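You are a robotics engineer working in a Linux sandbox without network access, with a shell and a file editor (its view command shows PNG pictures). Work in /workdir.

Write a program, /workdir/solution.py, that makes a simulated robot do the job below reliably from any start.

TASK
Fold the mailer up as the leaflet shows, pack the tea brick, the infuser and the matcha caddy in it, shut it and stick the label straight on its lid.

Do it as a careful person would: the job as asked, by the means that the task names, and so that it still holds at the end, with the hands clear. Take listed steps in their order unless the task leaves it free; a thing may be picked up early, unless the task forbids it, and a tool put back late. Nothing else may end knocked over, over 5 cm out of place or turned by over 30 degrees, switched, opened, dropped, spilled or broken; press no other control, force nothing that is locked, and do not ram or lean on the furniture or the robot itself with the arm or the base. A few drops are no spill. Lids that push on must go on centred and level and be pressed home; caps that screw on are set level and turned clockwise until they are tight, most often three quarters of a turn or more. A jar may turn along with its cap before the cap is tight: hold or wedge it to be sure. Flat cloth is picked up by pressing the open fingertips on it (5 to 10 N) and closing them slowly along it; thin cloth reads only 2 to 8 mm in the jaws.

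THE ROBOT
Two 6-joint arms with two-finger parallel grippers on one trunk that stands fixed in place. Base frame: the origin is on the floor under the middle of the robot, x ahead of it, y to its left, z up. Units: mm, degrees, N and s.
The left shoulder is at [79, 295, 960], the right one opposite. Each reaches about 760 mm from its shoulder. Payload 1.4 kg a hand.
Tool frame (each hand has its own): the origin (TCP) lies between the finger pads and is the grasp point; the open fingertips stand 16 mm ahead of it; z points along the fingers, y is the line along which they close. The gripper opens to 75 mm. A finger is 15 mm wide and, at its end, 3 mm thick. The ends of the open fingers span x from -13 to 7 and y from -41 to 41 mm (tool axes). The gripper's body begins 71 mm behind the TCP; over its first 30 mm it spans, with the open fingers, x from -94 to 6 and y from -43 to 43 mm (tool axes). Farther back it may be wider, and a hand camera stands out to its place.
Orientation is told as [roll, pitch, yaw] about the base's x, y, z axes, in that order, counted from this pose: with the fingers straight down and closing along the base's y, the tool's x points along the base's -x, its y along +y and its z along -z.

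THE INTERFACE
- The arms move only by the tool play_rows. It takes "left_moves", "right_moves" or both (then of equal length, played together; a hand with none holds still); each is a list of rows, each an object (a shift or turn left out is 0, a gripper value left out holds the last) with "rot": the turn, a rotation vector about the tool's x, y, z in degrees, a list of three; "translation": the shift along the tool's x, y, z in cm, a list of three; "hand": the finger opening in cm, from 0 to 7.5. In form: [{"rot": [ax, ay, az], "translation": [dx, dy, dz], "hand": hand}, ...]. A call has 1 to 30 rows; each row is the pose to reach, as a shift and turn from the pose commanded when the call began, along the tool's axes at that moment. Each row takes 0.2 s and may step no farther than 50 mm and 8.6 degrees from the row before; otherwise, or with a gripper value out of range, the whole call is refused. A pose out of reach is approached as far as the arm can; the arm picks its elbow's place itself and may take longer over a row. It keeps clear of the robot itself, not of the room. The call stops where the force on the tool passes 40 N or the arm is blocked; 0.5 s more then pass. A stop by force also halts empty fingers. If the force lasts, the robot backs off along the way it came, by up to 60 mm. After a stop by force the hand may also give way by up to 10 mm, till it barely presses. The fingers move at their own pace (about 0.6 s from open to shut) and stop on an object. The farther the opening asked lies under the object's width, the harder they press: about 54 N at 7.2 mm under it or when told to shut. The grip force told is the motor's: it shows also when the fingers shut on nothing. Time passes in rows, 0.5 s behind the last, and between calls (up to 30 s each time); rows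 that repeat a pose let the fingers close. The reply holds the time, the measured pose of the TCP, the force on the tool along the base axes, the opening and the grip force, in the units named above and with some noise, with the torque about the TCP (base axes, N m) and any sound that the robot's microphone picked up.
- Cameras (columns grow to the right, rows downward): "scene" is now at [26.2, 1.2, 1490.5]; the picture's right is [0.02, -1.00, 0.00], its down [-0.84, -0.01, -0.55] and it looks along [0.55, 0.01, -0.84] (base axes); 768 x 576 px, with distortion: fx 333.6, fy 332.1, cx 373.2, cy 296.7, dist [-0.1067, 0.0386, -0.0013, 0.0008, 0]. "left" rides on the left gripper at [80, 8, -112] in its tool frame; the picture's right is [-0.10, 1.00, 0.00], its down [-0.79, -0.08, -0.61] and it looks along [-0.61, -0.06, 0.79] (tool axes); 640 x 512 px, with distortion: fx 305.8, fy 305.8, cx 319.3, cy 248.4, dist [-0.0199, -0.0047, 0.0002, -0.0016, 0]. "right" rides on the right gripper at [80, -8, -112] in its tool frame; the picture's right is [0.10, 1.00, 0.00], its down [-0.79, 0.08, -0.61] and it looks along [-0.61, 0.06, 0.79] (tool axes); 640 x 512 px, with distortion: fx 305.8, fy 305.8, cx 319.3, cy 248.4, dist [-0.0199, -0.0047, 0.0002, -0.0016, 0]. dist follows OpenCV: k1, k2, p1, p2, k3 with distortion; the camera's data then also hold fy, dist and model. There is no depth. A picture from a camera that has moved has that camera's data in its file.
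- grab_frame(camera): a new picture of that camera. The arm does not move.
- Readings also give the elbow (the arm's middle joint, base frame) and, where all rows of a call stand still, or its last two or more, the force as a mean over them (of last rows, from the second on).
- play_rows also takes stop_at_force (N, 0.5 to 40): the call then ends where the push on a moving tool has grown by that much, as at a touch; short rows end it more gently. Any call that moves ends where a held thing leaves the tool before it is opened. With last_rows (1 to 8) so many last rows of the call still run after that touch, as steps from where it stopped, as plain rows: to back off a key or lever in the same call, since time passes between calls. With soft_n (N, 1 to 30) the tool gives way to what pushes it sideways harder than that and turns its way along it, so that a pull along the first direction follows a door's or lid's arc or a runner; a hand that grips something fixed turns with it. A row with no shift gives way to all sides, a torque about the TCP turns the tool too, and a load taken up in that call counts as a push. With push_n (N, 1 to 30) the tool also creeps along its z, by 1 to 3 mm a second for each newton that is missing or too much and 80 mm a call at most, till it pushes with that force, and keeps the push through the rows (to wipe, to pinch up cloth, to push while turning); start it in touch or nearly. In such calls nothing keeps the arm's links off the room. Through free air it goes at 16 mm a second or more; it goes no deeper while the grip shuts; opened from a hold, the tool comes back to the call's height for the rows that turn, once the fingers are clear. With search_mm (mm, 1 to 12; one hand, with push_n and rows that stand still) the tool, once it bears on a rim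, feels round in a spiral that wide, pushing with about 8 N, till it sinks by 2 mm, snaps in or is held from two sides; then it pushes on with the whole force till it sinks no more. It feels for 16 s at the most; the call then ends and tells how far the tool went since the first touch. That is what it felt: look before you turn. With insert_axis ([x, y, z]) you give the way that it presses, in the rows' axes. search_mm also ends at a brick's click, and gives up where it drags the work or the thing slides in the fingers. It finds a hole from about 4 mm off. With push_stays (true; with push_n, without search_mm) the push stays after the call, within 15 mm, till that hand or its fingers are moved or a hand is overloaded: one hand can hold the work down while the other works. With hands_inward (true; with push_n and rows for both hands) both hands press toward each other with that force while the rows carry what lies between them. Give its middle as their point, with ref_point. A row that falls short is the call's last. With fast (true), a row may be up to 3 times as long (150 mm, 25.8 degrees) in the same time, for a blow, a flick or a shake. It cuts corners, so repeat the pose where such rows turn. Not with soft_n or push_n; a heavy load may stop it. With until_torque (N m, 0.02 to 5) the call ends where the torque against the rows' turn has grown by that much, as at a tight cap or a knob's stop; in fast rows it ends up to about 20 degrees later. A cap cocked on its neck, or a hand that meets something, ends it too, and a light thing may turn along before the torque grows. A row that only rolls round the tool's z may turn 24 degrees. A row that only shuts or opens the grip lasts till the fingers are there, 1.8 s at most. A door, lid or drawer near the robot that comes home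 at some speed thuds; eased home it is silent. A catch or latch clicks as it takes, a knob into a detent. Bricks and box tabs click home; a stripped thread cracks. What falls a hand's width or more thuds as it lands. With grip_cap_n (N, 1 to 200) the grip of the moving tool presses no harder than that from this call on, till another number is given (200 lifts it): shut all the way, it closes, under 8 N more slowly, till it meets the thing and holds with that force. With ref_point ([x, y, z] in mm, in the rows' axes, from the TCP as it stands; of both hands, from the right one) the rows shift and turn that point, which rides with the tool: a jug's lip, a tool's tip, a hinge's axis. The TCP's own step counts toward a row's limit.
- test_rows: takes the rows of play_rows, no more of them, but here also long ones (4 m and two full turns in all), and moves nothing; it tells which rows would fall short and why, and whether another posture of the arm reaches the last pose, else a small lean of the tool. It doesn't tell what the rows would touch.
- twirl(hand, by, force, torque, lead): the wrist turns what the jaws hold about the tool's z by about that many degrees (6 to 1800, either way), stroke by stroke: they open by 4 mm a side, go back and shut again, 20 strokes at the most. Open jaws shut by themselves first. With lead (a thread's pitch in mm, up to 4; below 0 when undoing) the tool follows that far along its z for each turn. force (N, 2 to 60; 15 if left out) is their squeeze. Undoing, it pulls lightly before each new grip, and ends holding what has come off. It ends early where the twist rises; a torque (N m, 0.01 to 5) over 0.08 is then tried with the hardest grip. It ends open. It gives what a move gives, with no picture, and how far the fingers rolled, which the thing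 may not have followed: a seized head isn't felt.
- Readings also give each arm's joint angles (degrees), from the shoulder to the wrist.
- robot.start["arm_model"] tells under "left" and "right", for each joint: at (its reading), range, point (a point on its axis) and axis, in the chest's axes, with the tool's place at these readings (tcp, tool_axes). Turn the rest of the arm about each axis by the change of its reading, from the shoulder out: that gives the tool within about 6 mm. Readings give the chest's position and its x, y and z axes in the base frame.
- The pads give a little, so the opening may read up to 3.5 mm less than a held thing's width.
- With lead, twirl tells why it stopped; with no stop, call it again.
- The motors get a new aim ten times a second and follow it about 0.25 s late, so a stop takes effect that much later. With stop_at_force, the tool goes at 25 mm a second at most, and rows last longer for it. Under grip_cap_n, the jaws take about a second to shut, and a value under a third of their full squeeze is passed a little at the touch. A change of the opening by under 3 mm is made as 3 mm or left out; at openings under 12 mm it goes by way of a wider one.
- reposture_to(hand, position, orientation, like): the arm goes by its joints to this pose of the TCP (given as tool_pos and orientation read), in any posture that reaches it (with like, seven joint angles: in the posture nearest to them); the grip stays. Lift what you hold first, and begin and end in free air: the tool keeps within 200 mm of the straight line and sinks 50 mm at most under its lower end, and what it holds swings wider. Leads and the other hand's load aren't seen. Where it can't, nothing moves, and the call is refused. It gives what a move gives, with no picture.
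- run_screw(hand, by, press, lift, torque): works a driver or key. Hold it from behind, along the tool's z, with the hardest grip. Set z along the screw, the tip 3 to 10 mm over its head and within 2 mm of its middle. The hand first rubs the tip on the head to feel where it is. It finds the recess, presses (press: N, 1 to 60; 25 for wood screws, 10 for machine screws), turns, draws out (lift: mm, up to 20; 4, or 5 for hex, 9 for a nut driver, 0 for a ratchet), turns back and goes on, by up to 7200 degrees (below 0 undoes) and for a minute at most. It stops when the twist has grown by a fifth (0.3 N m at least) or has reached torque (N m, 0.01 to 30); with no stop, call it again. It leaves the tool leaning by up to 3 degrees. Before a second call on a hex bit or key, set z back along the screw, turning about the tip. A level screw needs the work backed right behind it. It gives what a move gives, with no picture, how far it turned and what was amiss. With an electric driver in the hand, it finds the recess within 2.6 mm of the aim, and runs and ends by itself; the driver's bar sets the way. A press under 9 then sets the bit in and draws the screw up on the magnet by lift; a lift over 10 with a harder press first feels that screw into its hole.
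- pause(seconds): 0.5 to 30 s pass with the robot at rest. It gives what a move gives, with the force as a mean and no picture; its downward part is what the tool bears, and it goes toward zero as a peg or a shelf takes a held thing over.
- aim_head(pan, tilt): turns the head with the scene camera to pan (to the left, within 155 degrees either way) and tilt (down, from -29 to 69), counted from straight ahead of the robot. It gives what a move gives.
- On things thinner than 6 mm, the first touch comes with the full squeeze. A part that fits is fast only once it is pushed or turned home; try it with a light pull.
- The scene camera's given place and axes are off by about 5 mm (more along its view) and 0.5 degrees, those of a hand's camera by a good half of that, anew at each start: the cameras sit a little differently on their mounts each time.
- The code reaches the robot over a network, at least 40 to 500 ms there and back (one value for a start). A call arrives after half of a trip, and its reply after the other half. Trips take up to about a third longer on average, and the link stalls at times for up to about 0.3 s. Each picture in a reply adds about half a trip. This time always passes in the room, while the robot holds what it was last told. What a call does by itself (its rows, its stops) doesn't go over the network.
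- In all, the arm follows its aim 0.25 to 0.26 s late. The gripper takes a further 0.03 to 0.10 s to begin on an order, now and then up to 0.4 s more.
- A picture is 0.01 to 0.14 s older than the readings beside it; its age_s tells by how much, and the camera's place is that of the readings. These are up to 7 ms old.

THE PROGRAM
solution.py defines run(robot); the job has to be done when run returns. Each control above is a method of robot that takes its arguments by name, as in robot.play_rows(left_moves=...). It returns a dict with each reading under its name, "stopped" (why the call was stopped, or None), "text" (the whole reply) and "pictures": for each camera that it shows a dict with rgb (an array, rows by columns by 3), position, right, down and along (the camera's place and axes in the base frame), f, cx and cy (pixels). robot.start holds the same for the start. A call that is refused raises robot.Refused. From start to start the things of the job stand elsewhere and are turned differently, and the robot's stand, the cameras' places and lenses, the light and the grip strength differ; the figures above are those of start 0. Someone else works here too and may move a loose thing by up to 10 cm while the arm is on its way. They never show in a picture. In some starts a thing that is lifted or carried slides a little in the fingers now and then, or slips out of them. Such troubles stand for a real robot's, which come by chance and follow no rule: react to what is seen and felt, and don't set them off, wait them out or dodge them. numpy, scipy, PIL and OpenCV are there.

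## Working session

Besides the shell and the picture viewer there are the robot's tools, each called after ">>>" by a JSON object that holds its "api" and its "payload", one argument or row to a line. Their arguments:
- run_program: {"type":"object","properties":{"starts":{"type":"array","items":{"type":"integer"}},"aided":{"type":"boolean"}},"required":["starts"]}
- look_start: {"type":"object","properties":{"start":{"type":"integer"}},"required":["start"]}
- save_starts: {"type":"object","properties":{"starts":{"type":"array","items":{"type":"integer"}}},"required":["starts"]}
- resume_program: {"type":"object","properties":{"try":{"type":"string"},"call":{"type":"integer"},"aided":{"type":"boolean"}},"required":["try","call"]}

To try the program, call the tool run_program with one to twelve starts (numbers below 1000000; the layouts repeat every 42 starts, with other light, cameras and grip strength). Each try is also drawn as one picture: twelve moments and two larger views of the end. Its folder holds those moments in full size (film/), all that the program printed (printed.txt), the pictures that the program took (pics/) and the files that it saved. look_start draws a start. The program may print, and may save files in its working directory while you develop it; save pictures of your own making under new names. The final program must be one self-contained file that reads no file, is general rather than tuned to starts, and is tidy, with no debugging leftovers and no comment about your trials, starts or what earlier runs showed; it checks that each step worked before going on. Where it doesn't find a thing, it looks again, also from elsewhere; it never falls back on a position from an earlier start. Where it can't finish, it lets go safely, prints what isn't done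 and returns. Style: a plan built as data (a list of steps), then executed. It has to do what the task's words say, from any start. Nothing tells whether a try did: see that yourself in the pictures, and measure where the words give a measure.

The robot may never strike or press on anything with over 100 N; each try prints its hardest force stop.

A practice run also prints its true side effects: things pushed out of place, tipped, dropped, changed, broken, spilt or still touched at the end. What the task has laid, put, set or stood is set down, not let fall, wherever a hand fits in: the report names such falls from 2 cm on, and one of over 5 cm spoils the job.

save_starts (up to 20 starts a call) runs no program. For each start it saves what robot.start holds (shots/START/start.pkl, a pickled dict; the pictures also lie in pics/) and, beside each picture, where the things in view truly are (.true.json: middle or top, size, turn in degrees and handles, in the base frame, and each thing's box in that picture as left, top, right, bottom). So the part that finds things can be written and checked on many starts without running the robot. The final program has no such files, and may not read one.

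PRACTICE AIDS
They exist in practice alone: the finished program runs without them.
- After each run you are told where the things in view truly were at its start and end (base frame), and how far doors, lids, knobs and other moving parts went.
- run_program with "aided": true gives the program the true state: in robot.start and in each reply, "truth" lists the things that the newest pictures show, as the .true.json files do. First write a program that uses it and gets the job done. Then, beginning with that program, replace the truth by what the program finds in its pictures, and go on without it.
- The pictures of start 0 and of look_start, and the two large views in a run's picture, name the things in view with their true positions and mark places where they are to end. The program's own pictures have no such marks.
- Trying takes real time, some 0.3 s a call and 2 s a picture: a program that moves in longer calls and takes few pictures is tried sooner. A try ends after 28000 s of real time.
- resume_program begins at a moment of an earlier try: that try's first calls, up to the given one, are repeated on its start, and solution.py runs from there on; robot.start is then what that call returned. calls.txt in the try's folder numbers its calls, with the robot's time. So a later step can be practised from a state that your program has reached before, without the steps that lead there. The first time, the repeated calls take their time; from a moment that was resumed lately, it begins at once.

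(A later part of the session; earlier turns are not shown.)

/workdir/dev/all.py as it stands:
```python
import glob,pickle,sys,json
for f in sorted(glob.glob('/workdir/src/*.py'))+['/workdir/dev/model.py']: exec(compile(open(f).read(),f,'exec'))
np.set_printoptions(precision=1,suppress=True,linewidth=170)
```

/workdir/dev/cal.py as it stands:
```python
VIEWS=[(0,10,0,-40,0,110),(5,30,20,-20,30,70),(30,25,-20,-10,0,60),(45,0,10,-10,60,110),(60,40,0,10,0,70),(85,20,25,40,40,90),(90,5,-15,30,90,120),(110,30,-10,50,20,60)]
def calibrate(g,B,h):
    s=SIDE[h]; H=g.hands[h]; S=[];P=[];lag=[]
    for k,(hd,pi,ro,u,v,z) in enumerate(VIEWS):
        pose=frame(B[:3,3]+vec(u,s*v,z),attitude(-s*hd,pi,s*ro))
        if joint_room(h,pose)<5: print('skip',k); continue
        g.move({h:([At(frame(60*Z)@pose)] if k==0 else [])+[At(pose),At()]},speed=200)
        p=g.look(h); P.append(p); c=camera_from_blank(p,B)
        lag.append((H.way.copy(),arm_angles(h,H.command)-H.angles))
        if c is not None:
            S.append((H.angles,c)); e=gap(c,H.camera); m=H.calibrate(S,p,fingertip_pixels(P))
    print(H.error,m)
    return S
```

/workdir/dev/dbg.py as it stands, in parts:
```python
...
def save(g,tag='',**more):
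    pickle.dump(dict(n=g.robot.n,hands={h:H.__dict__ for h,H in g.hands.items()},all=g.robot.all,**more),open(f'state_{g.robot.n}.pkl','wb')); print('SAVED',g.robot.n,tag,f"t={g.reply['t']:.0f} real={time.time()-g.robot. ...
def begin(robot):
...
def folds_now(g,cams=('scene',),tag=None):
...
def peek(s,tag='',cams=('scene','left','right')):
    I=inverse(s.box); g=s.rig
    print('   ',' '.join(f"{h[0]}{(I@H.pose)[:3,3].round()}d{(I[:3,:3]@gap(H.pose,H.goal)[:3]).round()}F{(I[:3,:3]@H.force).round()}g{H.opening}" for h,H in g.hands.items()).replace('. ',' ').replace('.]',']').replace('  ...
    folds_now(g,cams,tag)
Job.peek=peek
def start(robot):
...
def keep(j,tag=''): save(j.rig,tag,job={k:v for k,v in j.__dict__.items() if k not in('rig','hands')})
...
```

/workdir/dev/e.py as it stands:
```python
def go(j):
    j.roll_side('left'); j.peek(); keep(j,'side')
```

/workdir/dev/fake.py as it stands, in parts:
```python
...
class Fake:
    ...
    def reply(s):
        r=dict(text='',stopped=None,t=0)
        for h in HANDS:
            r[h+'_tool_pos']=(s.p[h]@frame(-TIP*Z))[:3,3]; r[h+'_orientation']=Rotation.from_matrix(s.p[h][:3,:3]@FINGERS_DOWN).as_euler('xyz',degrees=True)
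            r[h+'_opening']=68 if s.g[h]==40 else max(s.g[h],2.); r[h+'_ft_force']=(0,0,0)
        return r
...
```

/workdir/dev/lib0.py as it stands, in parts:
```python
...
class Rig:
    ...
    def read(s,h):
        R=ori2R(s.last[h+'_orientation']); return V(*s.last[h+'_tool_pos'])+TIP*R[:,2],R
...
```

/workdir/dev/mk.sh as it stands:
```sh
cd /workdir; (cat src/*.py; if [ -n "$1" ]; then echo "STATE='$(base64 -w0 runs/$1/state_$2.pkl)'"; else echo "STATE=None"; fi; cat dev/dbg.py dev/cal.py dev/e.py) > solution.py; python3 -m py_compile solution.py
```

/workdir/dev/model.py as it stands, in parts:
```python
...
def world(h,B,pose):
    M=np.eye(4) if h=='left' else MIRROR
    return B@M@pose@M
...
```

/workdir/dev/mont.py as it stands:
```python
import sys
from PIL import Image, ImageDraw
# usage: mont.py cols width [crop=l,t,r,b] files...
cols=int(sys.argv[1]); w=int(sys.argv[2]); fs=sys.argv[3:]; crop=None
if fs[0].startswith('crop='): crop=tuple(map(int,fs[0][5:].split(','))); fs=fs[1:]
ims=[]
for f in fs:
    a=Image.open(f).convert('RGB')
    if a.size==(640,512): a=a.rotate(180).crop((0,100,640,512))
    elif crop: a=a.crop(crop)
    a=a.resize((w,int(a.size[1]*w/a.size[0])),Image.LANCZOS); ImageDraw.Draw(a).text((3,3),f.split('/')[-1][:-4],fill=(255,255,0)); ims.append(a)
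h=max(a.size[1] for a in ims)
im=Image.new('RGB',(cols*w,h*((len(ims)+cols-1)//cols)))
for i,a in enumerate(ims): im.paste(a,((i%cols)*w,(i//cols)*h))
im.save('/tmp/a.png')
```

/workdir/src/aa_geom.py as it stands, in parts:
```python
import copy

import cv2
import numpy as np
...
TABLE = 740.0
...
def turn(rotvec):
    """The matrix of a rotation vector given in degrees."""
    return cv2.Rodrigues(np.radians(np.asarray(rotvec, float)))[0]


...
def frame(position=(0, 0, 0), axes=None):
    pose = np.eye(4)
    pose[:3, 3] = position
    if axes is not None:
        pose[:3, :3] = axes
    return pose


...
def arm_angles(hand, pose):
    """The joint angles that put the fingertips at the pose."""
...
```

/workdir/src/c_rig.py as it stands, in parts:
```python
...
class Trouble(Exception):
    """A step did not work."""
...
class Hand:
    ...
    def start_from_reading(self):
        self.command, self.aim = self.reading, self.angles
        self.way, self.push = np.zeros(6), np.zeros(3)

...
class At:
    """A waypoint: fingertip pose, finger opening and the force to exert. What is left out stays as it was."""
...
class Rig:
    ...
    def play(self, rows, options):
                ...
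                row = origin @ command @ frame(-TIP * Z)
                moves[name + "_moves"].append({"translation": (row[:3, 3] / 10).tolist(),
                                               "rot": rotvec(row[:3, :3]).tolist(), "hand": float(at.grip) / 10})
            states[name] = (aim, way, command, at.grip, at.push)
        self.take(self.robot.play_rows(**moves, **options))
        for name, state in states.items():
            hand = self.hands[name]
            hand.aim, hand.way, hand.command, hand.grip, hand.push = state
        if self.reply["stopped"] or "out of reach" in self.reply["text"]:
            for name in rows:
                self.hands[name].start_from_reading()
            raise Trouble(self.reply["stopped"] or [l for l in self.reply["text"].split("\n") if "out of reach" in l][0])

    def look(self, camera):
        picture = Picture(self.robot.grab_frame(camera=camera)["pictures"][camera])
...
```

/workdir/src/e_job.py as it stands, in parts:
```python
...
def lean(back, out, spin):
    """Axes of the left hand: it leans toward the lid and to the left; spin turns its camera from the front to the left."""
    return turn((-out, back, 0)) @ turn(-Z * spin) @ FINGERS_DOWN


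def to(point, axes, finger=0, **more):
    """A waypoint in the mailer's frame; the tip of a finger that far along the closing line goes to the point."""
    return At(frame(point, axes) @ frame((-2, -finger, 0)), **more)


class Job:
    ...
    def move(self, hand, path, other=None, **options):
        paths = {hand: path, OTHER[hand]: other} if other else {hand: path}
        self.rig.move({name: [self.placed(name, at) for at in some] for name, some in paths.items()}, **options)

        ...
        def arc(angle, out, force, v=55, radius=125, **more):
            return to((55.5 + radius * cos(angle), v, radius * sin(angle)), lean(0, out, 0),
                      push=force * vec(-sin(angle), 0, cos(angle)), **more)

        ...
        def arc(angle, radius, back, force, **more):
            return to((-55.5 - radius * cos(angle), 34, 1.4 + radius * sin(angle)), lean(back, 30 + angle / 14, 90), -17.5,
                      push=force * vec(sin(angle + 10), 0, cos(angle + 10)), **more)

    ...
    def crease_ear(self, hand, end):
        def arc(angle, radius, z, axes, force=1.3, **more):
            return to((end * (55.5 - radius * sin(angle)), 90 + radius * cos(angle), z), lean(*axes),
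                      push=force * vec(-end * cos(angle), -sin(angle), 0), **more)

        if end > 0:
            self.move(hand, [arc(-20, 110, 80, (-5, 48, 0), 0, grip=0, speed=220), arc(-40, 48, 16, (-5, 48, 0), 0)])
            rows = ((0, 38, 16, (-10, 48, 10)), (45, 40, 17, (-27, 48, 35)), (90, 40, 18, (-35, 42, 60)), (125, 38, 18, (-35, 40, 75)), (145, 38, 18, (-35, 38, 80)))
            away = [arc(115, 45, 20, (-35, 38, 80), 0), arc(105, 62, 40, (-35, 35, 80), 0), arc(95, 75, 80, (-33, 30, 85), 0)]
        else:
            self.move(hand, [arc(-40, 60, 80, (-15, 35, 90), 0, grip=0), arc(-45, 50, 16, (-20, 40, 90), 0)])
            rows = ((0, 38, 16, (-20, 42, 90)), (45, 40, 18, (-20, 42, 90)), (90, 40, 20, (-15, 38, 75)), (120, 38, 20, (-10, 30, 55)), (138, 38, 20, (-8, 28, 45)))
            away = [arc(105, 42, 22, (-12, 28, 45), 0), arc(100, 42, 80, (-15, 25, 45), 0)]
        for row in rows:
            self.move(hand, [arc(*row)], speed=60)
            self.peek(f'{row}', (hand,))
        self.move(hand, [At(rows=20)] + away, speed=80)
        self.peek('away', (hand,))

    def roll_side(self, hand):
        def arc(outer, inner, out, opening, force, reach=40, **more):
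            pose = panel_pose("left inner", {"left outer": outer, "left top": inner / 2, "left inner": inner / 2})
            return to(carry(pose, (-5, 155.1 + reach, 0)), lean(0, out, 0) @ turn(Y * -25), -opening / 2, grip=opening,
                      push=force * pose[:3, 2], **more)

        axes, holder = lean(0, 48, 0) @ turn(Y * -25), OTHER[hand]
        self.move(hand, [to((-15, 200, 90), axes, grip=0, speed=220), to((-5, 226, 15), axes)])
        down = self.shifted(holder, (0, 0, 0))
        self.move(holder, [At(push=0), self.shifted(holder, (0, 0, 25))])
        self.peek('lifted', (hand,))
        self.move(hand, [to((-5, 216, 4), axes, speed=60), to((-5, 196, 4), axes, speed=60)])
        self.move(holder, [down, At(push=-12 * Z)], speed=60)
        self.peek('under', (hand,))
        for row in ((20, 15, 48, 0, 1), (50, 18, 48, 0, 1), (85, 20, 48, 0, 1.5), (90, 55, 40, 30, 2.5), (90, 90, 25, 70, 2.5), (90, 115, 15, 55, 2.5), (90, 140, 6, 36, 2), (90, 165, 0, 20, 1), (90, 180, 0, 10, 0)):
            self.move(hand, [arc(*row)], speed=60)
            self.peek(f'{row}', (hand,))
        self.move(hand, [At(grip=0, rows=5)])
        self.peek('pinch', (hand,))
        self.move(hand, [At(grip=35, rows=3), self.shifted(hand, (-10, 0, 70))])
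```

View /tmp/a.png

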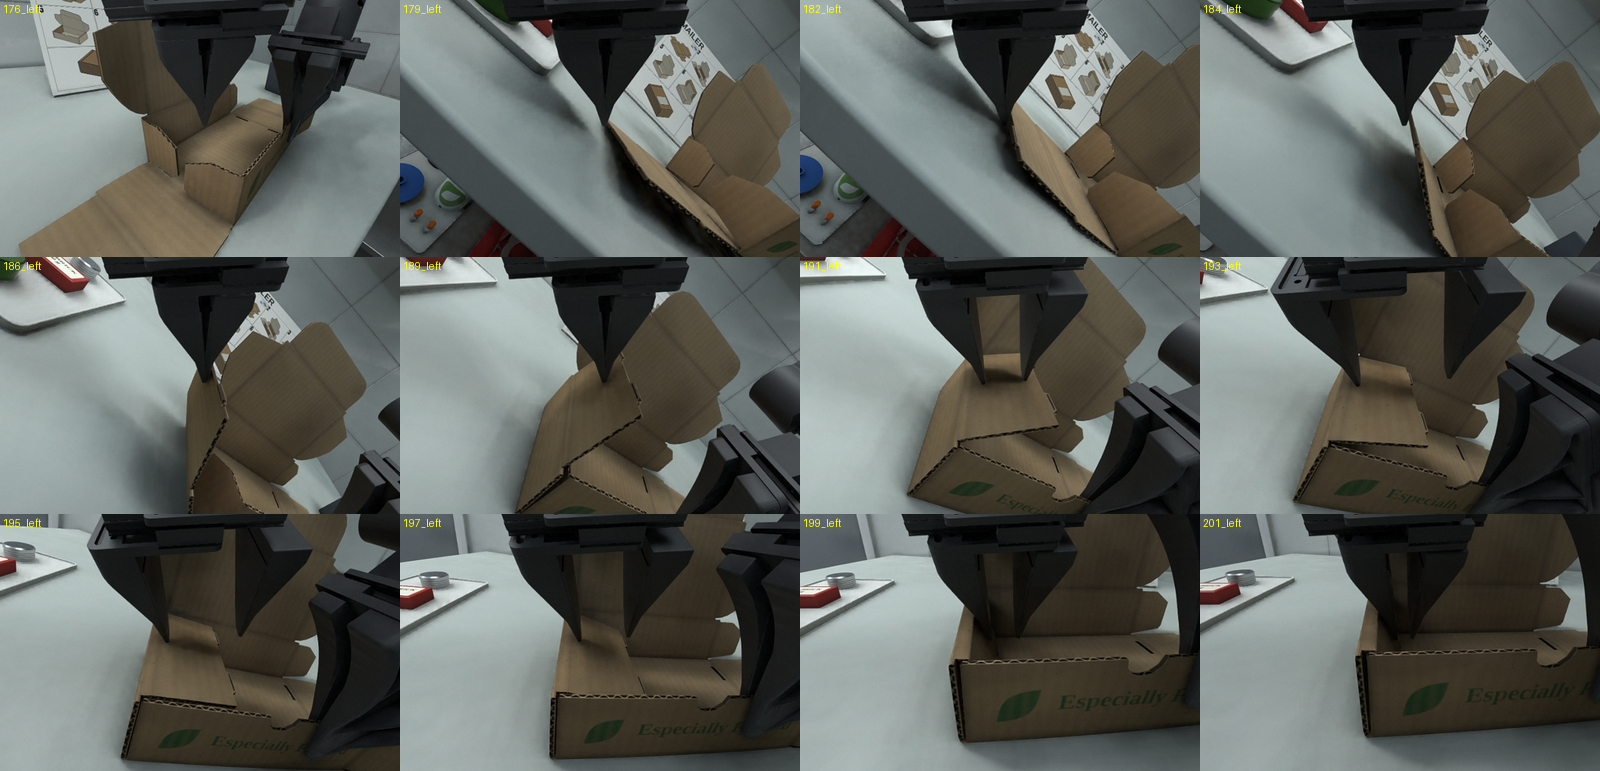

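```bash
cd /workdir && cat > /tmp/t.py <<'E'
exec(open('/workdir/dev/all.py').read())
B=frame((413,-28,TABLE),turn(Z*16))
for out in (0,10,20):
  for b in (-25,25):
    p=to((-5,90,17),lean(0,out,0)@turn(Y*b)).pose
    print(out,b,p[:3,2],arm_angles('left',B@p),arm_angles('right',world('right',B,p)))
E
python3 /tmp/t.py; tail -3 runs/041_start1/calls.txt
```

```text
0 -25 [ 0.4  0.  -0.9] [-41.1  35.3 108.4  22.1  20.8 -54.5] [ 27.2  33.4 113.1   8.9  -4.7  10.2]
0 25 [-0.4  0.  -0.9] [-25.7  70.6  50.5  78.1 -16.3 -38.9] [ 24.  110.8 -31.  125.    3.4   7.3]
10 -25 [ 0.4 -0.2 -0.9] [-38.3  30.3 119.3   7.7  14.6 -53.6] [ 22.4  32.9 115.2   5.8   6.3  10.1]
10 25 [-0.4 -0.2 -0.9] [-23.3  64.   64.1  66.3 -22.9 -34.2] [ 21.3 108.4 -25.6 121.7  11.3   0.6]
20 -25 [ 0.4 -0.3 -0.9] [-35.2  27.4 128.9  -7.    7.8 -53.5] [ 17.7  33.8 116.4   2.9  17.3  10.3]
20 25 [-0.4 -0.3 -0.9] [-20.9  59.8  73.9  56.4 -30.1 -29.7] [ 18.6 108.8 -24.8 121.7  19.2  -6.2]
164 249.3 s play_rows
165 249.4 s grab_frame
166 251.0 s play_rows
```

```bash
cd /workdir && grep -h "out of reach" runs/*/log.txt runs/*/printed.txt | grep -v "raise\|Trouble" | cut -c1-260 | sort | uniq | head -12; python3 - <<'E'
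import re
s=open('src/e_job.py').read()
old=s[s.index("        for row in ((20, 15, 48"):s.index("            self.move(hand, [arc(*row)], speed=60)\n            self.peek(f'{row}', (hand,))\n        self.move(hand, [At(grip=0, rows=5)])")]
new='''        for row in ((20, 15, 48, 0, 1), (50, 18, 48, 0, 1), (85, 20, 35, 40, 1.5), (90, 40, 20, 75, 2.5), (90, 70, 15, 70, 2.5), (90, 95, 10, 60, 2.5), (90, 120, 6, 50, 2.5), (90, 145, 3, 36, 2), (90, 165, 0, 22, 1), (90, 180, 0, 10, 0)):
'''
s=s.replace(old,new)
open('src/e_job.py','w').write(s)
E
sh dev/mk.sh 040_start1 139
```

```text
   NOTE 112 ["left hand out of reach, approached as far as the arm can: row 16 (row 16: the arm would meet the robot's body; short by 8.0 mm and 1.0 degrees)"]
   NOTE 166 ["left hand out of reach, approached as far as the arm can: row 1 (row 1: the arm can't take that pose from this posture; short by 0.0 mm and 4.0 degrees)"]
   NOTE 32 ["right hand out of reach, approached as far as the arm can: row 8 (row 8: the arm would meet the robot's body; short by 16.0 mm and 0.0 degrees)"]
   NOTE 33 ['right hand out of reach, approached as far as the arm can: row 4 (row 4: joint 4 at its end (1 is at the shoulder); short by 8.0 mm and 0.0 degrees)']
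   NOTE 42 ["right hand out of reach, approached as far as the arm can: row 6 (row 6: the arm would meet the robot's body; short by 19.0 mm and 0.0 degrees)"]
   NOTE 59 ["right hand out of reach, approached as far as the arm can: row 9 (row 9: the arm would meet the robot's body; short by 19.0 mm and 3.0 degrees)"]
   NOTE ["right hand out of reach, approached as far as the arm can: row 1 (row 1: the arm would meet the robot's body; short by 10.0 mm and 0.0 degrees)"]
   NOTE ["right hand out of reach, approached as far as the arm can: row 1 (row 1: the arm would meet the robot's body; short by 13.0 mm and 0.0 degrees)"]
   NOTE ["right hand out of reach, approached as far as the arm can: row 1 (row 1: the arm would meet the robot's body; short by 4.0 mm and 0.0 degrees)"]
   NOTE ["right hand out of reach, approached as far as the arm can: row 1 (row 1: the arm would meet the robot's body; short by 5.0 mm and 0.0 degrees)"]
   NOTE ["right hand out of reach, approached as far as the arm can: row 7 (row 7: the arm would meet the robot's body; short by 9.0 mm and 3.0 degrees)"]
   NOTE ['left hand out of reach, approached as far as the arm can: row 12 (row 12: joint 4 at its end (1 is at the shoulder); short by 10.0 mm and 0.0 degrees)']
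```

>>> {"api": "resume_program", "payload": {
  "try": "040_start1",
  "call": 139,
  "aided": true
}}

```text
start 1: the program ran to its end; ended at 249 s after 25 calls; force stops 0; side effects: to box front is still touched; to box left side is still touched; to box left inner is still touched; picture: runs/042_start1/film.png
truly, at the start (base frame, mm): mailer middle [392.0, -33.0, 741.0], turned -89.0 degrees; tea brick middle [466.0, 345.0, 755.0], turned -75.0 degrees; mailer inside top [396.0, -33.0, 743.0], turned -89.0 degrees; infuser middle [546.0, 365.0, 757.0], turned -79.0 degrees; matcha caddy middle [386.0, 338.0, 757.0], turned -79.0 degrees; label middle [458.0, -340.0, 815.0], turned -92.0 degrees; label feeder middle [498.0, -341.0, 777.0], turned -92.0 degrees; mailer right inner wall middle [396.0, -215.0, 741.0], turned to 0.0 degrees (shut 90.0, open 0.0); mailer right wall top middle [395.0, -185.0, 741.0], turned to 0.0 degrees (shut 90.0, open 0.0); order tray middle [470.0, 349.0, 744.0], turned -79.0 degrees; mailer right front ear middle [313.0, -149.0, 741.0], turned to -0.0 degrees (shut 90.0, open 0.0); mailer right outer wall middle [395.0, -154.0, 741.0], turned to -0.0 degrees (shut 90.0, open 0.0); mailer right back ear middle [476.0, -146.0, 741.0], turned to 0.0 degrees (shut 90.0, open 0.0); mailer front wall middle [309.0, -35.0, 741.0], turned to 0.0 degrees (shut 90.0, open 0.0)
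truly, at the end (base frame, mm): mailer middle [411.0, -31.0, 741.0], turned -74.0 degrees; tea brick middle [466.0, 345.0, 755.0], turned -75.0 degrees; mailer inside top [415.0, -30.0, 743.0], turned -74.0 degrees; infuser middle [546.0, 365.0, 757.0], turned -79.0 degrees; matcha caddy middle [386.0, 338.0, 757.0], turned -79.0 degrees; label middle [458.0, -340.0, 815.0], turned -92.0 degrees; mailer left inner wall middle [387.0, 52.0, 772.0], turned to 109.5 degrees (shut 90.0, open 0.0); mailer left outer wall middle [386.0, 59.0, 769.0], turned to 89.9 degrees (shut 90.0, open 0.0); mailer left wall top middle [386.0, 56.0, 798.0], turned to 69.3 degrees (shut 90.0, open 0.0); mailer left front ear middle [357.0, 48.0, 767.0], turned to 89.5 degrees (shut 90.0, open 0.0); mailer left back ear middle [420.0, 65.0, 771.0], turned to 89.5 degrees (shut 90.0, open 0.0); mailer front wall middle [358.0, -46.0, 769.0], turned to 90.8 degrees (shut 90.0, open 0.0); mailer right front ear middle [384.0, -157.0, 768.0], turned to -13.3 degrees (shut 90.0, open 0.0); mailer right outer wall middle [444.0, -147.0, 742.0], turned to 0.1 degrees (shut 90.0, open 0.0); mailer left lid wing middle [446.0, 85.0, 851.0], turned to 11.6 degrees (shut 90.0, open 0.0); mailer back wall middle [468.0, -15.0, 769.0], turned to 82.6 degrees (shut 90.0, open 0.0)
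truly, parts that move: mailer right inner wall turns from 90 (shut) to 0 (open) degrees: 0 at the start, 0 to 0.7 on the way, 0.7 at the end; mailer right wall top turns from 90 (shut) to 0 (open) degrees: 0 at the start, -0.7 to 0 on the way, -0.7 at the end; mailer right front ear turns from 90 (shut) to 0 (open) degrees: -0 at the start, -13.3 to -0 on the way, -13.3 at the end; mailer right outer wall turns from 90 (shut) to 0 (open) degrees: -0 at the start, -0 to 0.1 on the way, 0.1 at the end; mailer right back ear turns from 90 (shut) to 0 (open) degrees: 0 at the start, -15.2 to 0 on the way, -15.2 at the end; mailer front wall turns from 90 (shut) to 0 (open) degrees: 0 at the start, 0 to 91.2 on the way, 90.8 at the end; mailer left front ear turns from 90 (shut) to 0 (open) degrees: 85.9 at the start, 85.9 to 90 on the way, 89.5 at the end; mailer left back ear turns from 90 (shut) to 0 (open) degrees: 87.7 at the start, 87.7 to 90.2 on the way, 89.5 at the end
```

```bash
cd /workdir && sh dev/l | sed 's/ r\[.*//'; python3 dev/mont.py 4 400 $(ls runs/042_start1/pics/*left.png | tail -8)
```

```text
== runs/042_start1
    l[ -4 225 16]d[-1 -2 1]F[-1 -1 4]g0.0
142 lifted f=79 b=81 lfe=86 rfe=-13 rbe=-15 (409, -30, 753, 16, 12)
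    l[ -3 198  3]d[ 0 1 -2]F[-0 4 2]g0.0
145 under f=91 b=81 lfe=86 lbe=88 lo=4 rfe=-13 rbe=-15 (411, -31, 742, 16, 0)
    l[ -3 186 46]d[1 1 0]F[-0 2 -5]g0.0
147 (20, 15, 48, 0, 1) f=91 b=81 lfe=86 lbe=88 lo=18 lt=9 li=8 lw=12 rfe=-13 (411, -31, 742, 16, 0)
    l[ -1 149 86]d[ 2 -0 -0]F[ 1 2 -5]g0.0
149 (50, 18, 48, 0, 1) f=91 b=81 lfe=87 lbe=88 lo=49 lt=9 li=8 lw=12 rfe=-13 (411, -31, 742, 16, 0)
    l[ -2 104 92]d[ 1 -1 1]F[-1 3 -2]g40.0
151 (85, 20, 35, 40, 1.5) f=91 b=81 lfe=89 lbe=89 lo=87 lt=7 li=6 lw=12 rfe=-13 (411, -31, 741, 16, 0)
    l[-2 94 86]d[ 1 -8 4]F[-4 6 2]g75.0
153 (90, 40, 20, 75, 2.5) f=91 b=81 lfe=90 lbe=90 lo=90 lt=27 li=14 lw=12 rfe=-13 (411, -31, 741, 16, 0)
    l[-2 79 71]d[ 1 -7 3]F[-2 6 3]g70.0
155 (90, 70, 15, 70, 2.5) f=91 b=81 lfe=90 lbe=90 lo=90 lt=52 li=14 lw=12 rfe=-13 (411, -31, 741, 16, 0)
    l[-2 75 56]d[ 1 -3 2]F[-1 5 3]g60.2
157 (90, 95, 10, 60, 2.5) f=91 b=81 lfe=90 lbe=90 lo=90 lt=63 li=27 lw=12 rfe=-13 (411, -31, 741, 16, 0)
    l[-2 79 40]d[1 2 1]F[-1 2 3]g50.2
159 (90, 120, 6, 50, 2.5) f=91 b=82 lfe=90 lbe=90 lo=90 lt=67 li=56 lw=12 rfe=-13 (411, -31, 741, 16, 0)
    l[-2 82 27]d[1 1 1]F[-1 3 2]g36.2
161 (90, 145, 3, 36, 2) f=91 b=82 lfe=90 lbe=90 lo=90 lt=70 li=78 lw=12 rfe=-13 (411, -31, 741, 16, 0)
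    l[-1 82 22]d[ 2 -4 2]F[-2 4 2]g22.3
163 (90, 165, 0, 22, 1) f=91 b=82 lfe=89 lbe=89 lo=88 lt=73 li=88 lw=12 rfe=-13 (411, -31, 741, 16, 0)
   NOTE 164 ['stopped in row 1 (left hand): the held thing left the tool; the commanded pose is now the measured one']
Traceback (most recent call last):
  File "solution.py", line 546, in move
    self.rig.move({name: [self.placed(name, at) for at in some] for name, some in paths.items()}, **options)
    ~~~~~~~~~~~~~^^^^^^^^^^^^^^^^^^^^^^^^^^^^^^^^^^^^^^^^^^^^^^^^^^^^^^^^^^^^^^^^^^^^^^^^^^^^^^^^^^^^^^^^^^^
  File "solution.py", line 469, in move
    self.play({name: some[first:first + 30] for name, some in rows.items()}, options)
    ~~~~~~~~~^^^^^^^^^^^^^^^^^^^^^^^^^^^^^^^^^^^^^^^^^^^^^^^^^^^^^^^^^^^^^^^^^^^^^^^^
  File "solution.py", line 500, in play
    raise Trouble(self.reply["stopped"] or [l for l in self.reply["text"].split("\n") if "out of reach" in l][0])
<run_path>.Trouble: stopped in row 1 (left hand): the held thing left the tool; the commanded pose is now the measured one
```

View /tmp/a.png

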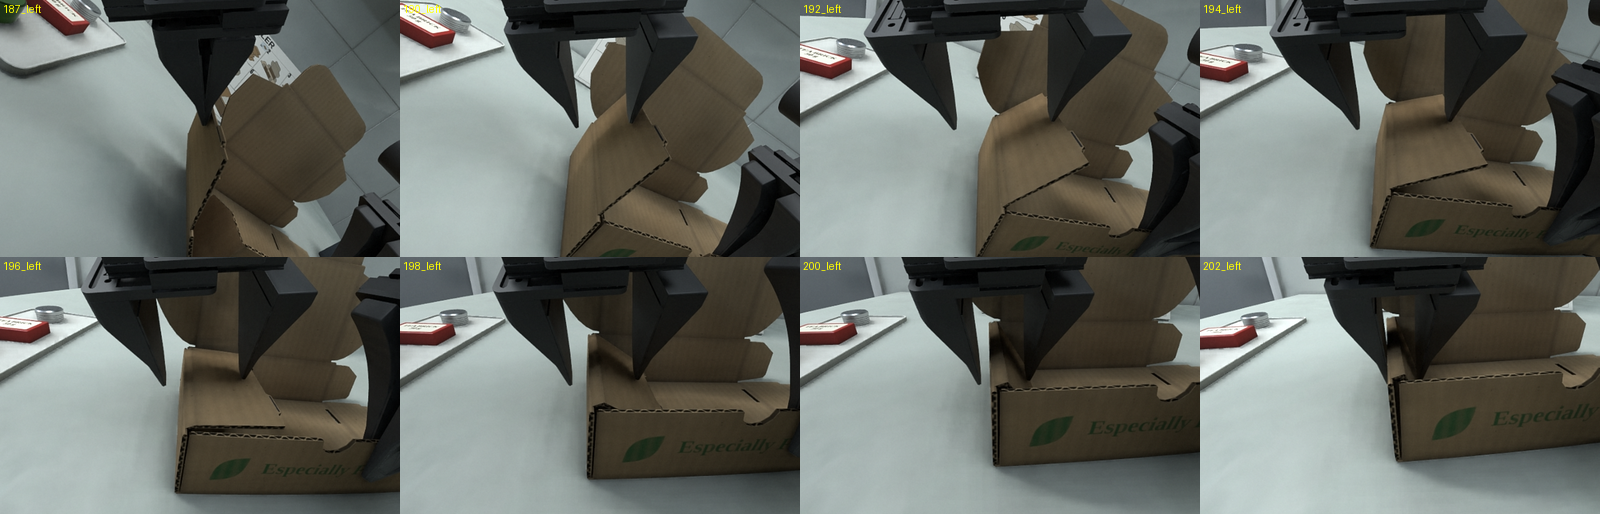

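```bash
cd /workdir && python3 - <<'E'
s=open('src/e_job.py').read()
old=s[s.index("        for row in ((20, 15, 48"):s.index("            self.move(hand, [arc(*row)], speed=60)\n            self.peek(f'{row}', (hand,))\n        self.move(hand, [At(grip=0, rows=5)])")]
new='''        self.move(hand, [arc(20, 15, 48, 0, 1), arc(50, 18, 48, 0, 1), arc(85, 20, 35, 30, 1.5)], speed=90)
        for row in ((90, 45, 20, 30, 2.5), (90, 70, 12, 32, 2.5), (90, 88, 10, 34, 11), (90, 65, 5, 34, 1), (90, 70, 5, 65, 2), (90, 95, 5, 60, 2.5), (90, 120, 5, 52, 2.5), (90, 145, 3, 38, 2), (90, 160, 0, 28, 1.5)):
'''
s=s.replace(old,new)
s=s.replace('''{"left outer": outer, "left top": inner / 2, "left inner": inner / 2})''','''{"left outer": outer, "left top": min(90, 0.8 * inner), "left inner": max(inner - 90, 0.2 * inner)})''')
open('src/e_job.py','w').write(s)
s=open('src/c_rig.py').read()
s=s.replace('''        if self.reply["stopped"] or "out of reach" in self.reply["text"]:
            for name in rows:
                self.hands[name].start_from_reading()
            raise Trouble(self.reply["stopped"] or [l for l in self.reply["text"].split("\\n") if "out of reach" in l][0])
''','''        short = re.findall(r"short by ([\\d.]+) mm", self.reply["text"])
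        if self.reply["stopped"]:
            for name in rows:
                self.hands[name].start_from_reading()
            raise Trouble(self.reply["stopped"])
        if max(map(float, short), default=0) > 12:
            raise Trouble("a pose is out of reach")
''')
open('src/c_rig.py','w').write(s)
s=open('src/aa_geom.py').read()
s=s.replace("import copy\n","import copy\nimport re\n")
open('src/aa_geom.py','w').write(s)
E
sh dev/mk.sh 040_start1 139
```

```text
(no output)
```

>>> {"api": "resume_program", "payload": {
  "try": "040_start1",
  "call": 139,
  "aided": true
}}

```text
start 1: the program ran to its end; ended at 252 s after 31 calls; force stops 0; side effects: to box front is still touched; to box left inner is still touched; picture: runs/043_start1/film.png
truly, at the start (base frame, mm): mailer middle [392.0, -33.0, 741.0], turned -89.0 degrees; tea brick middle [466.0, 345.0, 755.0], turned -75.0 degrees; mailer inside top [396.0, -33.0, 743.0], turned -89.0 degrees; infuser middle [546.0, 365.0, 757.0], turned -79.0 degrees; matcha caddy middle [386.0, 338.0, 757.0], turned -79.0 degrees; label middle [458.0, -340.0, 815.0], turned -92.0 degrees; label feeder middle [498.0, -341.0, 777.0], turned -92.0 degrees; mailer right inner wall middle [396.0, -215.0, 741.0], turned to 0.0 degrees (shut 90.0, open 0.0); mailer right wall top middle [395.0, -185.0, 741.0], turned to 0.0 degrees (shut 90.0, open 0.0); order tray middle [470.0, 349.0, 744.0], turned -79.0 degrees; mailer right front ear middle [313.0, -149.0, 741.0], turned to -0.0 degrees (shut 90.0, open 0.0); mailer right outer wall middle [395.0, -154.0, 741.0], turned to -0.0 degrees (shut 90.0, open 0.0); mailer right back ear middle [476.0, -146.0, 741.0], turned to 0.0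 degrees (shut 90.0, open 0.0); mailer front wall middle [309.0, -35.0, 741.0], turned to 0.0 degrees (shut 90.0, open 0.0)
truly, at the end (base frame, mm): mailer middle [410.0, -31.0, 741.0], turned -74.0 degrees; tea brick middle [466.0, 345.0, 755.0], turned -75.0 degrees; mailer inside top [414.0, -30.0, 743.0], turned -74.0 degrees; infuser middle [546.0, 365.0, 757.0], turned -79.0 degrees; matcha caddy middle [386.0, 338.0, 757.0], turned -79.0 degrees; label middle [458.0, -340.0, 815.0], turned -92.0 degrees; mailer left inner wall middle [389.0, 44.0, 775.0], turned to 91.4 degrees (shut 90.0, open 0.0); mailer left outer wall middle [385.0, 59.0, 769.0], turned to 88.1 degrees (shut 90.0, open 0.0); mailer left wall top middle [385.0, 57.0, 798.0], turned to 66.8 degrees (shut 90.0, open 0.0); mailer left front ear middle [356.0, 47.0, 767.0], turned to 89.4 degrees (shut 90.0, open 0.0); mailer left back ear middle [419.0, 65.0, 770.0], turned to 89.2 degrees (shut 90.0, open 0.0); mailer front wall middle [357.0, -46.0, 769.0], turned to 90.9 degrees (shut 90.0, open 0.0); mailer right front ear middle [383.0, -157.0, 768.0], turned to -13.3 degrees (shut 90.0, open 0.0); mailer left lid wing middle [443.0, 83.0, 851.0], turned to 11.5 degrees (shut 90.0, open 0.0); mailer right outer wall middle [443.0, -148.0, 742.0], turned to 0.1 degrees (shut 90.0, open 0.0); mailer back wall middle [467.0, -15.0, 769.0], turned to 83.9 degrees (shut 90.0, open 0.0)
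truly, parts that move: mailer right inner wall turns from 90 (shut) to 0 (open) degrees: 0 at the start, 0 to 0.7 on the way, 0.7 at the end; mailer right wall top turns from 90 (shut) to 0 (open) degrees: 0 at the start, -0.7 to 0 on the way, -0.7 at the end; mailer right front ear turns from 90 (shut) to 0 (open) degrees: -0 at the start, -13.3 to -0 on the way, -13.3 at the end; mailer right outer wall turns from 90 (shut) to 0 (open) degrees: -0 at the start, -0 to 0.1 on the way, 0.1 at the end; mailer right back ear turns from 90 (shut) to 0 (open) degrees: 0 at the start, -15.2 to 0 on the way, -15.2 at the end; mailer front wall turns from 90 (shut) to 0 (open) degrees: 0 at the start, 0 to 90.9 on the way, 90.9 at the end; mailer left front ear turns from 90 (shut) to 0 (open) degrees: 85.9 at the start, 85.9 to 90.1 on the way, 89.4 at the end; mailer left back ear turns from 90 (shut) to 0 (open) degrees: 87.7 at the start, 87.7 to 90.4 on the way, 89.2 at the end
```

```bash
cd /workdir && sh dev/l | sed 's/ r\[.*//'
```

```text
== runs/043_start1
    l[ -4 225 16]d[-1 -2 1]F[-1 -1 4]g0.0
142 lifted f=79 b=81 lfe=86 rfe=-13 rbe=-15 (409, -30, 753, 16, 12)
    l[ -3 199  3]d[ 0 2 -2]F[-1 2 3]g0.0
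145 under f=91 b=81 lfe=86 lbe=88 lo=4 rfe=-13 rbe=-15 (410, -31, 742, 16, 0)
    l[-3 80 85]d[ 0 4 -2]F[-2 6 1]g29.9
148 (90, 45, 20, 30, 2.5) f=91 b=81 lfe=90 lbe=90 lo=90 lt=29 li=13 lw=12 rfe=-13 (410, -31, 741, 16, 0)
    l[-2 69 70]d[ 1 3 -2]F[-2 6 2]g32.8
150 (90, 70, 12, 32, 2.5) f=91 b=81 lfe=90 lbe=90 lo=90 lt=57 li=13 lw=12 rfe=-13 (410, -31, 741, 16, 0)
    l[-5 68 62]d[-1 5 2]F[-2 2 15]g33.0
152 (90, 88, 10, 34, 11) f=91 b=82 lfe=90 lbe=90 lo=90 lt=65 li=18 lw=12 rfe=-13 (410, -31, 741, 16, 0)
    l[-3 73 79]d[-0 3 1]F[-3 4 -1]g32.8
154 (90, 65, 5, 34, 1) f=91 b=82 lfe=90 lbe=90 lo=90 lt=52 li=10 lw=12 rfe=-13 (410, -31, 741, 16, 0)
    l[-2 75 76]d[ 2 -8 3]F[ 3 -5 0]g64.8
156 (90, 70, 5, 65, 2) f=91 b=82 lfe=90 lbe=89 lo=89 lt=60 li=12 lw=12 rfe=-13 (410, -31, 741, 16, 0)
    l[-4 74 53]d[-1 -2 -1]F[0 2 5]g59.8
158 (90, 95, 5, 60, 2.5) f=91 b=82 lfe=89 lbe=89 lo=84 lt=84 li=18 lw=12 rfe=-13 (410, -31, 741, 16, 0)
    l[-3 77 35]d[-0 0 -1]F[ 1 -1 4]g52.0
160 (90, 120, 5, 52, 2.5) f=91 b=83 lfe=89 lbe=89 lo=86 lt=78 li=49 lw=12 rfe=-13 (410, -31, 741, 16, 0)
    l[-2 81 25]d[ 1 -0 1]F[-4 4 4]g38.1
162 (90, 145, 3, 38, 2) f=91 b=83 lfe=89 lbe=89 lo=88 lt=88 li=58 lw=12 rfe=-13 (410, -31, 741, 16, 0)
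    l[-2 82 23]d[ 1 -4 2]F[-2 2 2]g28.2
164 (90, 160, 0, 28, 1.5) f=91 b=84 lfe=89 lbe=89 lo=88 lt=89 li=66 lw=12 rfe=-13 (410, -31, 741, 16, 0)
    l[-2 87 23]d[2 2 3]F[-1 1 4]g8.3
166 pinch f=91 b=84 lfe=90 lbe=90 lo=90 lt=68 li=112 lw=12 rfe=-13 (410, -31, 741, 16, 0)
   NOTE 167 ["left hand out of reach, approached as far as the arm can: row 1 (row 1: the arm can't take that pose from this posture; short by 0.0 mm and 3.0 degrees)"]
    l[-1 85 24]d[ 12 -0 -66]F[ 1 -0 1]g35.5
170  f=91 b=84 lfe=89 lbe=89 lo=88 lt=67 li=91 lw=12 rfe=-13 (410, -31, 741, 16, 0)
SAVED 170 side t=252 real=81
```

```bash
cd /workdir && python3 - <<'E'
s=open('dev/dbg.py').read()
s=s.replace("    folds_now(g,cams,tag)\nJob.peek=peek","    folds_now(g,cams,tag); keep(s,None)\nJob.peek=peek")
s=s.replace("""'wb')); print('SAVED'""","""'wb'))\n    if tag is not None: print('SAVED'""")
open('dev/dbg.py','w').write(s)
s=open('src/e_job.py').read()
old=s[s.index("        self.move(hand, [At(grip=0, rows=5)])\n        self.peek('pinch', (hand,))"):]
s=s.replace(old,"")
open('src/e_job.py','w').write(s)
E
cat > dev/e.py <<'E'
def go(j):
    j.roll_side('left')
    for g in (20,16,12,8,0):
        j.move('left',[At(grip=g,rows=5)]); j.peek(f'grip {g}',('left','right'))
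    j.move('left',[At(rows=25)]); j.peek('held',('left',))
    for g in (10,13,16):
        j.move('left',[At(grip=g,rows=8)]); j.peek(f'grip {g}',('left','right'))
E
sh dev/mk.sh 040_start1 139
```

```text
(no output)
```

>>> {"api": "resume_program", "payload": {
  "try": "040_start1",
  "call": 139,
  "aided": true
}}

```text
start 1: the program ran to its end; ended at 273 s after 51 calls; force stops 0; side effects: to box front is still touched; to box left side is still touched; to box left inner is still touched; picture: runs/044_start1/film.png
truly, at the start (base frame, mm): mailer middle [392.0, -33.0, 741.0], turned -89.0 degrees; tea brick middle [466.0, 345.0, 755.0], turned -75.0 degrees; mailer inside top [396.0, -33.0, 743.0], turned -89.0 degrees; infuser middle [546.0, 365.0, 757.0], turned -79.0 degrees; matcha caddy middle [386.0, 338.0, 757.0], turned -79.0 degrees; label middle [458.0, -340.0, 815.0], turned -92.0 degrees; label feeder middle [498.0, -341.0, 777.0], turned -92.0 degrees; mailer right inner wall middle [396.0, -215.0, 741.0], turned to 0.0 degrees (shut 90.0, open 0.0); mailer right wall top middle [395.0, -185.0, 741.0], turned to 0.0 degrees (shut 90.0, open 0.0); order tray middle [470.0, 349.0, 744.0], turned -79.0 degrees; mailer right front ear middle [313.0, -149.0, 741.0], turned to -0.0 degrees (shut 90.0, open 0.0); mailer right outer wall middle [395.0, -154.0, 741.0], turned to -0.0 degrees (shut 90.0, open 0.0); mailer right back ear middle [476.0, -146.0, 741.0], turned to 0.0 degrees (shut 90.0, open 0.0); mailer front wall middle [309.0, -35.0, 741.0], turned to 0.0 degrees (shut 90.0, open 0.0)
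truly, at the end (base frame, mm): mailer middle [410.0, -32.0, 741.0], turned -74.0 degrees; tea brick middle [466.0, 345.0, 755.0], turned -75.0 degrees; mailer inside top [414.0, -31.0, 743.0], turned -74.0 degrees; infuser middle [546.0, 365.0, 757.0], turned -79.0 degrees; matcha caddy middle [386.0, 338.0, 757.0], turned -79.0 degrees; label middle [458.0, -340.0, 815.0], turned -92.0 degrees; mailer left inner wall middle [387.0, 48.0, 772.0], turned to 102.4 degrees (shut 90.0, open 0.0); mailer left outer wall middle [384.0, 59.0, 769.0], turned to 89.2 degrees (shut 90.0, open 0.0); mailer left wall top middle [385.0, 56.0, 798.0], turned to 68.2 degrees (shut 90.0, open 0.0); mailer left front ear middle [356.0, 47.0, 767.0], turned to 89.5 degrees (shut 90.0, open 0.0); mailer left back ear middle [418.0, 64.0, 770.0], turned to 89.4 degrees (shut 90.0, open 0.0); mailer front wall middle [357.0, -47.0, 769.0], turned to 91.0 degrees (shut 90.0, open 0.0); mailer right front ear middle [382.0, -157.0, 768.0], turned to -13.2 degrees (shut 90.0, open 0.0); mailer left lid wing middle [443.0, 83.0, 851.0], turned to 11.5 degrees (shut 90.0, open 0.0); mailer right outer wall middle [443.0, -148.0, 742.0], turned to 0.1 degrees (shut 90.0, open 0.0); mailer back wall middle [466.0, -16.0, 769.0], turned to 83.4 degrees (shut 90.0, open 0.0)
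truly, parts that move: mailer right inner wall turns from 90 (shut) to 0 (open) degrees: 0 at the start, 0 to 0.7 on the way, 0.7 at the end; mailer right wall top turns from 90 (shut) to 0 (open) degrees: 0 at the start, -0.7 to 0 on the way, -0.7 at the end; mailer right front ear turns from 90 (shut) to 0 (open) degrees: -0 at the start, -13.3 to -0 on the way, -13.2 at the end; mailer right outer wall turns from 90 (shut) to 0 (open) degrees: -0 at the start, -0 to 0.1 on the way, 0.1 at the end; mailer right back ear turns from 90 (shut) to 0 (open) degrees: 0 at the start, -15.2 to 0 on the way, -15.2 at the end; mailer front wall turns from 90 (shut) to 0 (open) degrees: 0 at the start, 0 to 91 on the way, 91 at the end; mailer left front ear turns from 90 (shut) to 0 (open) degrees: 85.9 at the start, 85.9 to 90.2 on the way, 89.5 at the end; mailer left back ear turns from 90 (shut) to 0 (open) degrees: 87.7 at the start, 87.7 to 90.4 on the way, 89.4 at the end
```

```bash
cd /workdir && sh dev/l 22 | sed 's/ r\[.*//'; python3 - <<'E'
from PIL import Image
import glob
fs=sorted(glob.glob('/workdir/runs/044_start1/pics/*right.png'))[-8:]
im=Image.new('RGB',(1600,800))
for i,f in enumerate(fs):
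    im.paste(Image.open(f).rotate(180).crop((330,170,490,330)).resize((400,400),Image.LANCZOS).point(lambda v:min(255,v*1.8)),(i%4*400,i//4*400))
im.save('/tmp/a.png')
E
```

```text
== runs/044_start1
162 (90, 145, 3, 38, 2) f=91 b=83 lfe=89 lbe=89 lo=88 lt=86 li=60 lw=12 rfe=-13 (409, -31, 741, 16, 0)
    l[-1 82 23]d[ 2 -4 3]F[-1 1 2]g28.2
164 (90, 160, 0, 28, 1.5) f=91 b=83 lfe=89 lbe=89 lo=88 lt=87 li=68 lw=12 rfe=-13 (409, -31, 741, 16, 0)
    l[-2 83 23]d[ 2 -2 3]F[-1 3 3]g19.0
167 grip 20 f=91 b=84 lfe=90 lbe=90 lo=89 lt=86 li=79 lw=12 rfe=-13 (409, -31, 741, 16, 0)
    l[-1 83 23]d[ 2 -2 3]F[-0 0 4]g17.9
170 grip 16 f=91 b=84 lfe=90 lbe=90 lo=90 lt=80 li=86 lw=12 rfe=-13 (409, -31, 741, 16, 0)
    l[-2 85 23]d[ 2 -1 3]F[-1 2 4]g14.3
173 grip 12 f=91 b=84 lfe=90 lbe=90 lo=90 lt=72 li=99 lw=12 rfe=-13 (410, -31, 741, 16, 0)
    l[-1 87 24]d[2 1 3]F[-0 0 4]g8.7
176 grip 8 f=91 b=83 lfe=90 lbe=90 lo=90 lt=68 li=112 lw=12 rfe=-13 (410, -32, 741, 16, 0)
    l[-1 87 24]d[2 2 3]F[ 1 -1 4]g8.7
179 grip 0 f=91 b=83 lfe=90 lbe=90 lo=90 lt=68 li=112 lw=12 rfe=-13 (410, -32, 741, 16, 0)
    l[-1 87 24]d[2 2 3]F[ 0 -2 5]g8.7
181 held f=91 b=83 lfe=90 lbe=90 lo=90 lt=68 li=112 lw=12 rfe=-13 (410, -32, 741, 16, 0)
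   NOTE 182 ["left hand out of reach, approached as far as the arm can: row 1 (row 1: the arm can't take that pose from this posture; short by 0.0 mm and 3.0 degrees)"]
    l[-1 86 25]d[3 1 4]F[-1 3 0]g10.4
184 grip 10 f=91 b=83 lfe=90 lbe=90 lo=90 lt=69 li=109 lw=12 rfe=-13 (410, -32, 741, 16, 0)
    l[-0 86 24]d[3 0 4]F[-1 3 -0]g12.1
187 grip 13 f=91 b=83 lfe=90 lbe=90 lo=90 lt=69 li=106 lw=12 rfe=-13 (410, -32, 741, 16, 0)
    l[-0 85 25]d[ 3 -0 5]F[-0 2 -0]g16.2
190 grip 16 f=91 b=83 lfe=90 lbe=89 lo=89 lt=68 li=102 lw=12 rfe=-13 (410, -32, 741, 16, 0)
```

View /tmp/a.png

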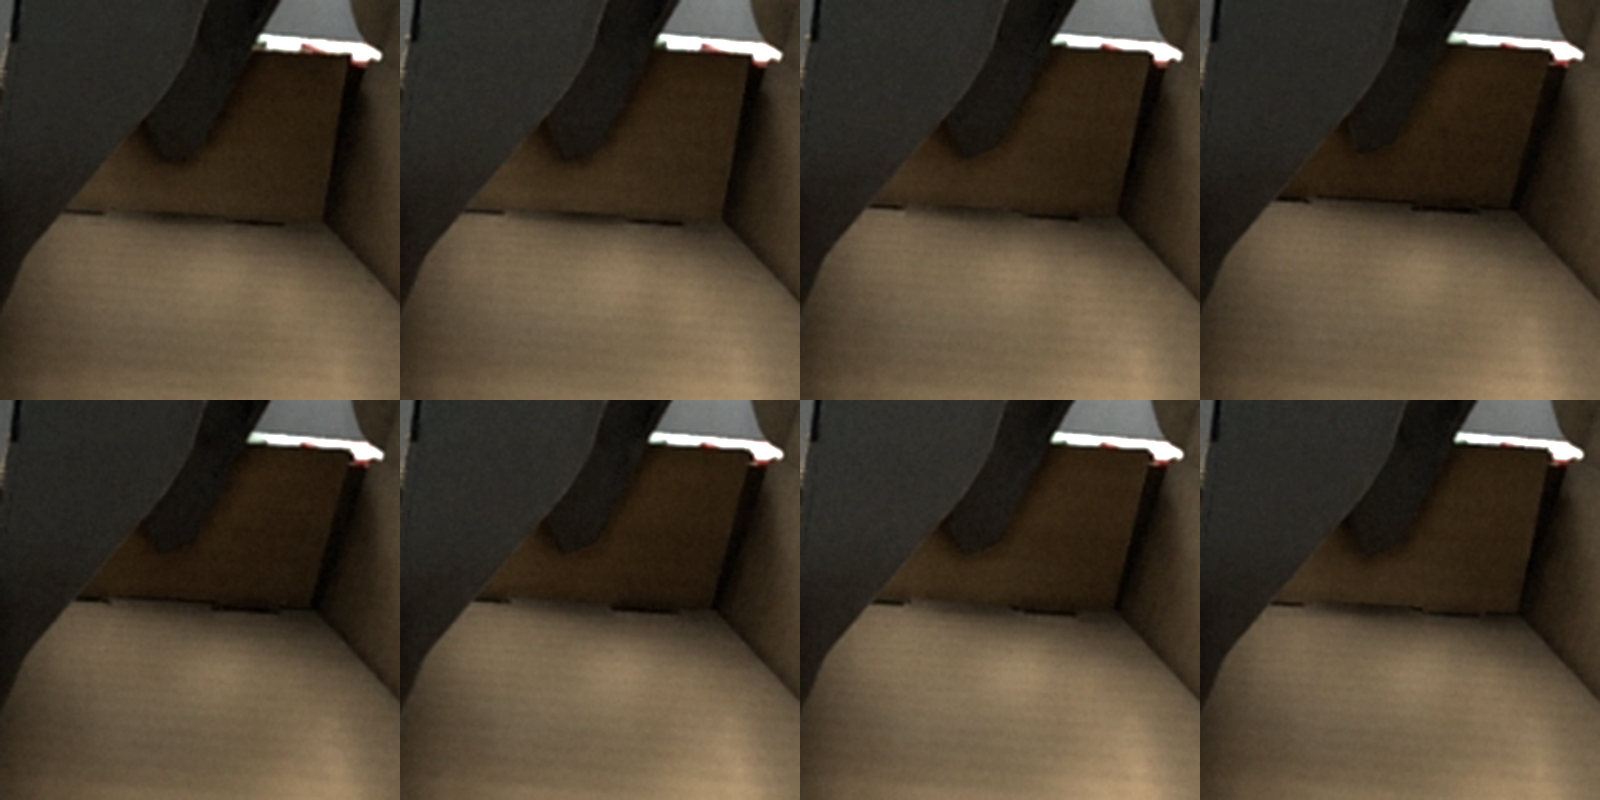

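```bash
cd /workdir && cat > dev/e.py <<'E'
def go(j):
    j.move('left',[At(grip=0,rows=8)],grip_cap_n=7); j.peek('cap 7',('left',))
    for f in (5,10,15,20):
        j.move('left',[At(push=-f*Z),At(rows=2)]); j.peek(f'push {f}',('left',))
    j.move('left',[At(push=0)]); j.peek('relax',('left',))
    for g in (13,20):
        j.move('left',[At(grip=g,rows=8)]); j.peek(f'grip {g}',('left','right'))
E
sh dev/mk.sh 044_start1 167
```

```text
(no output)
```

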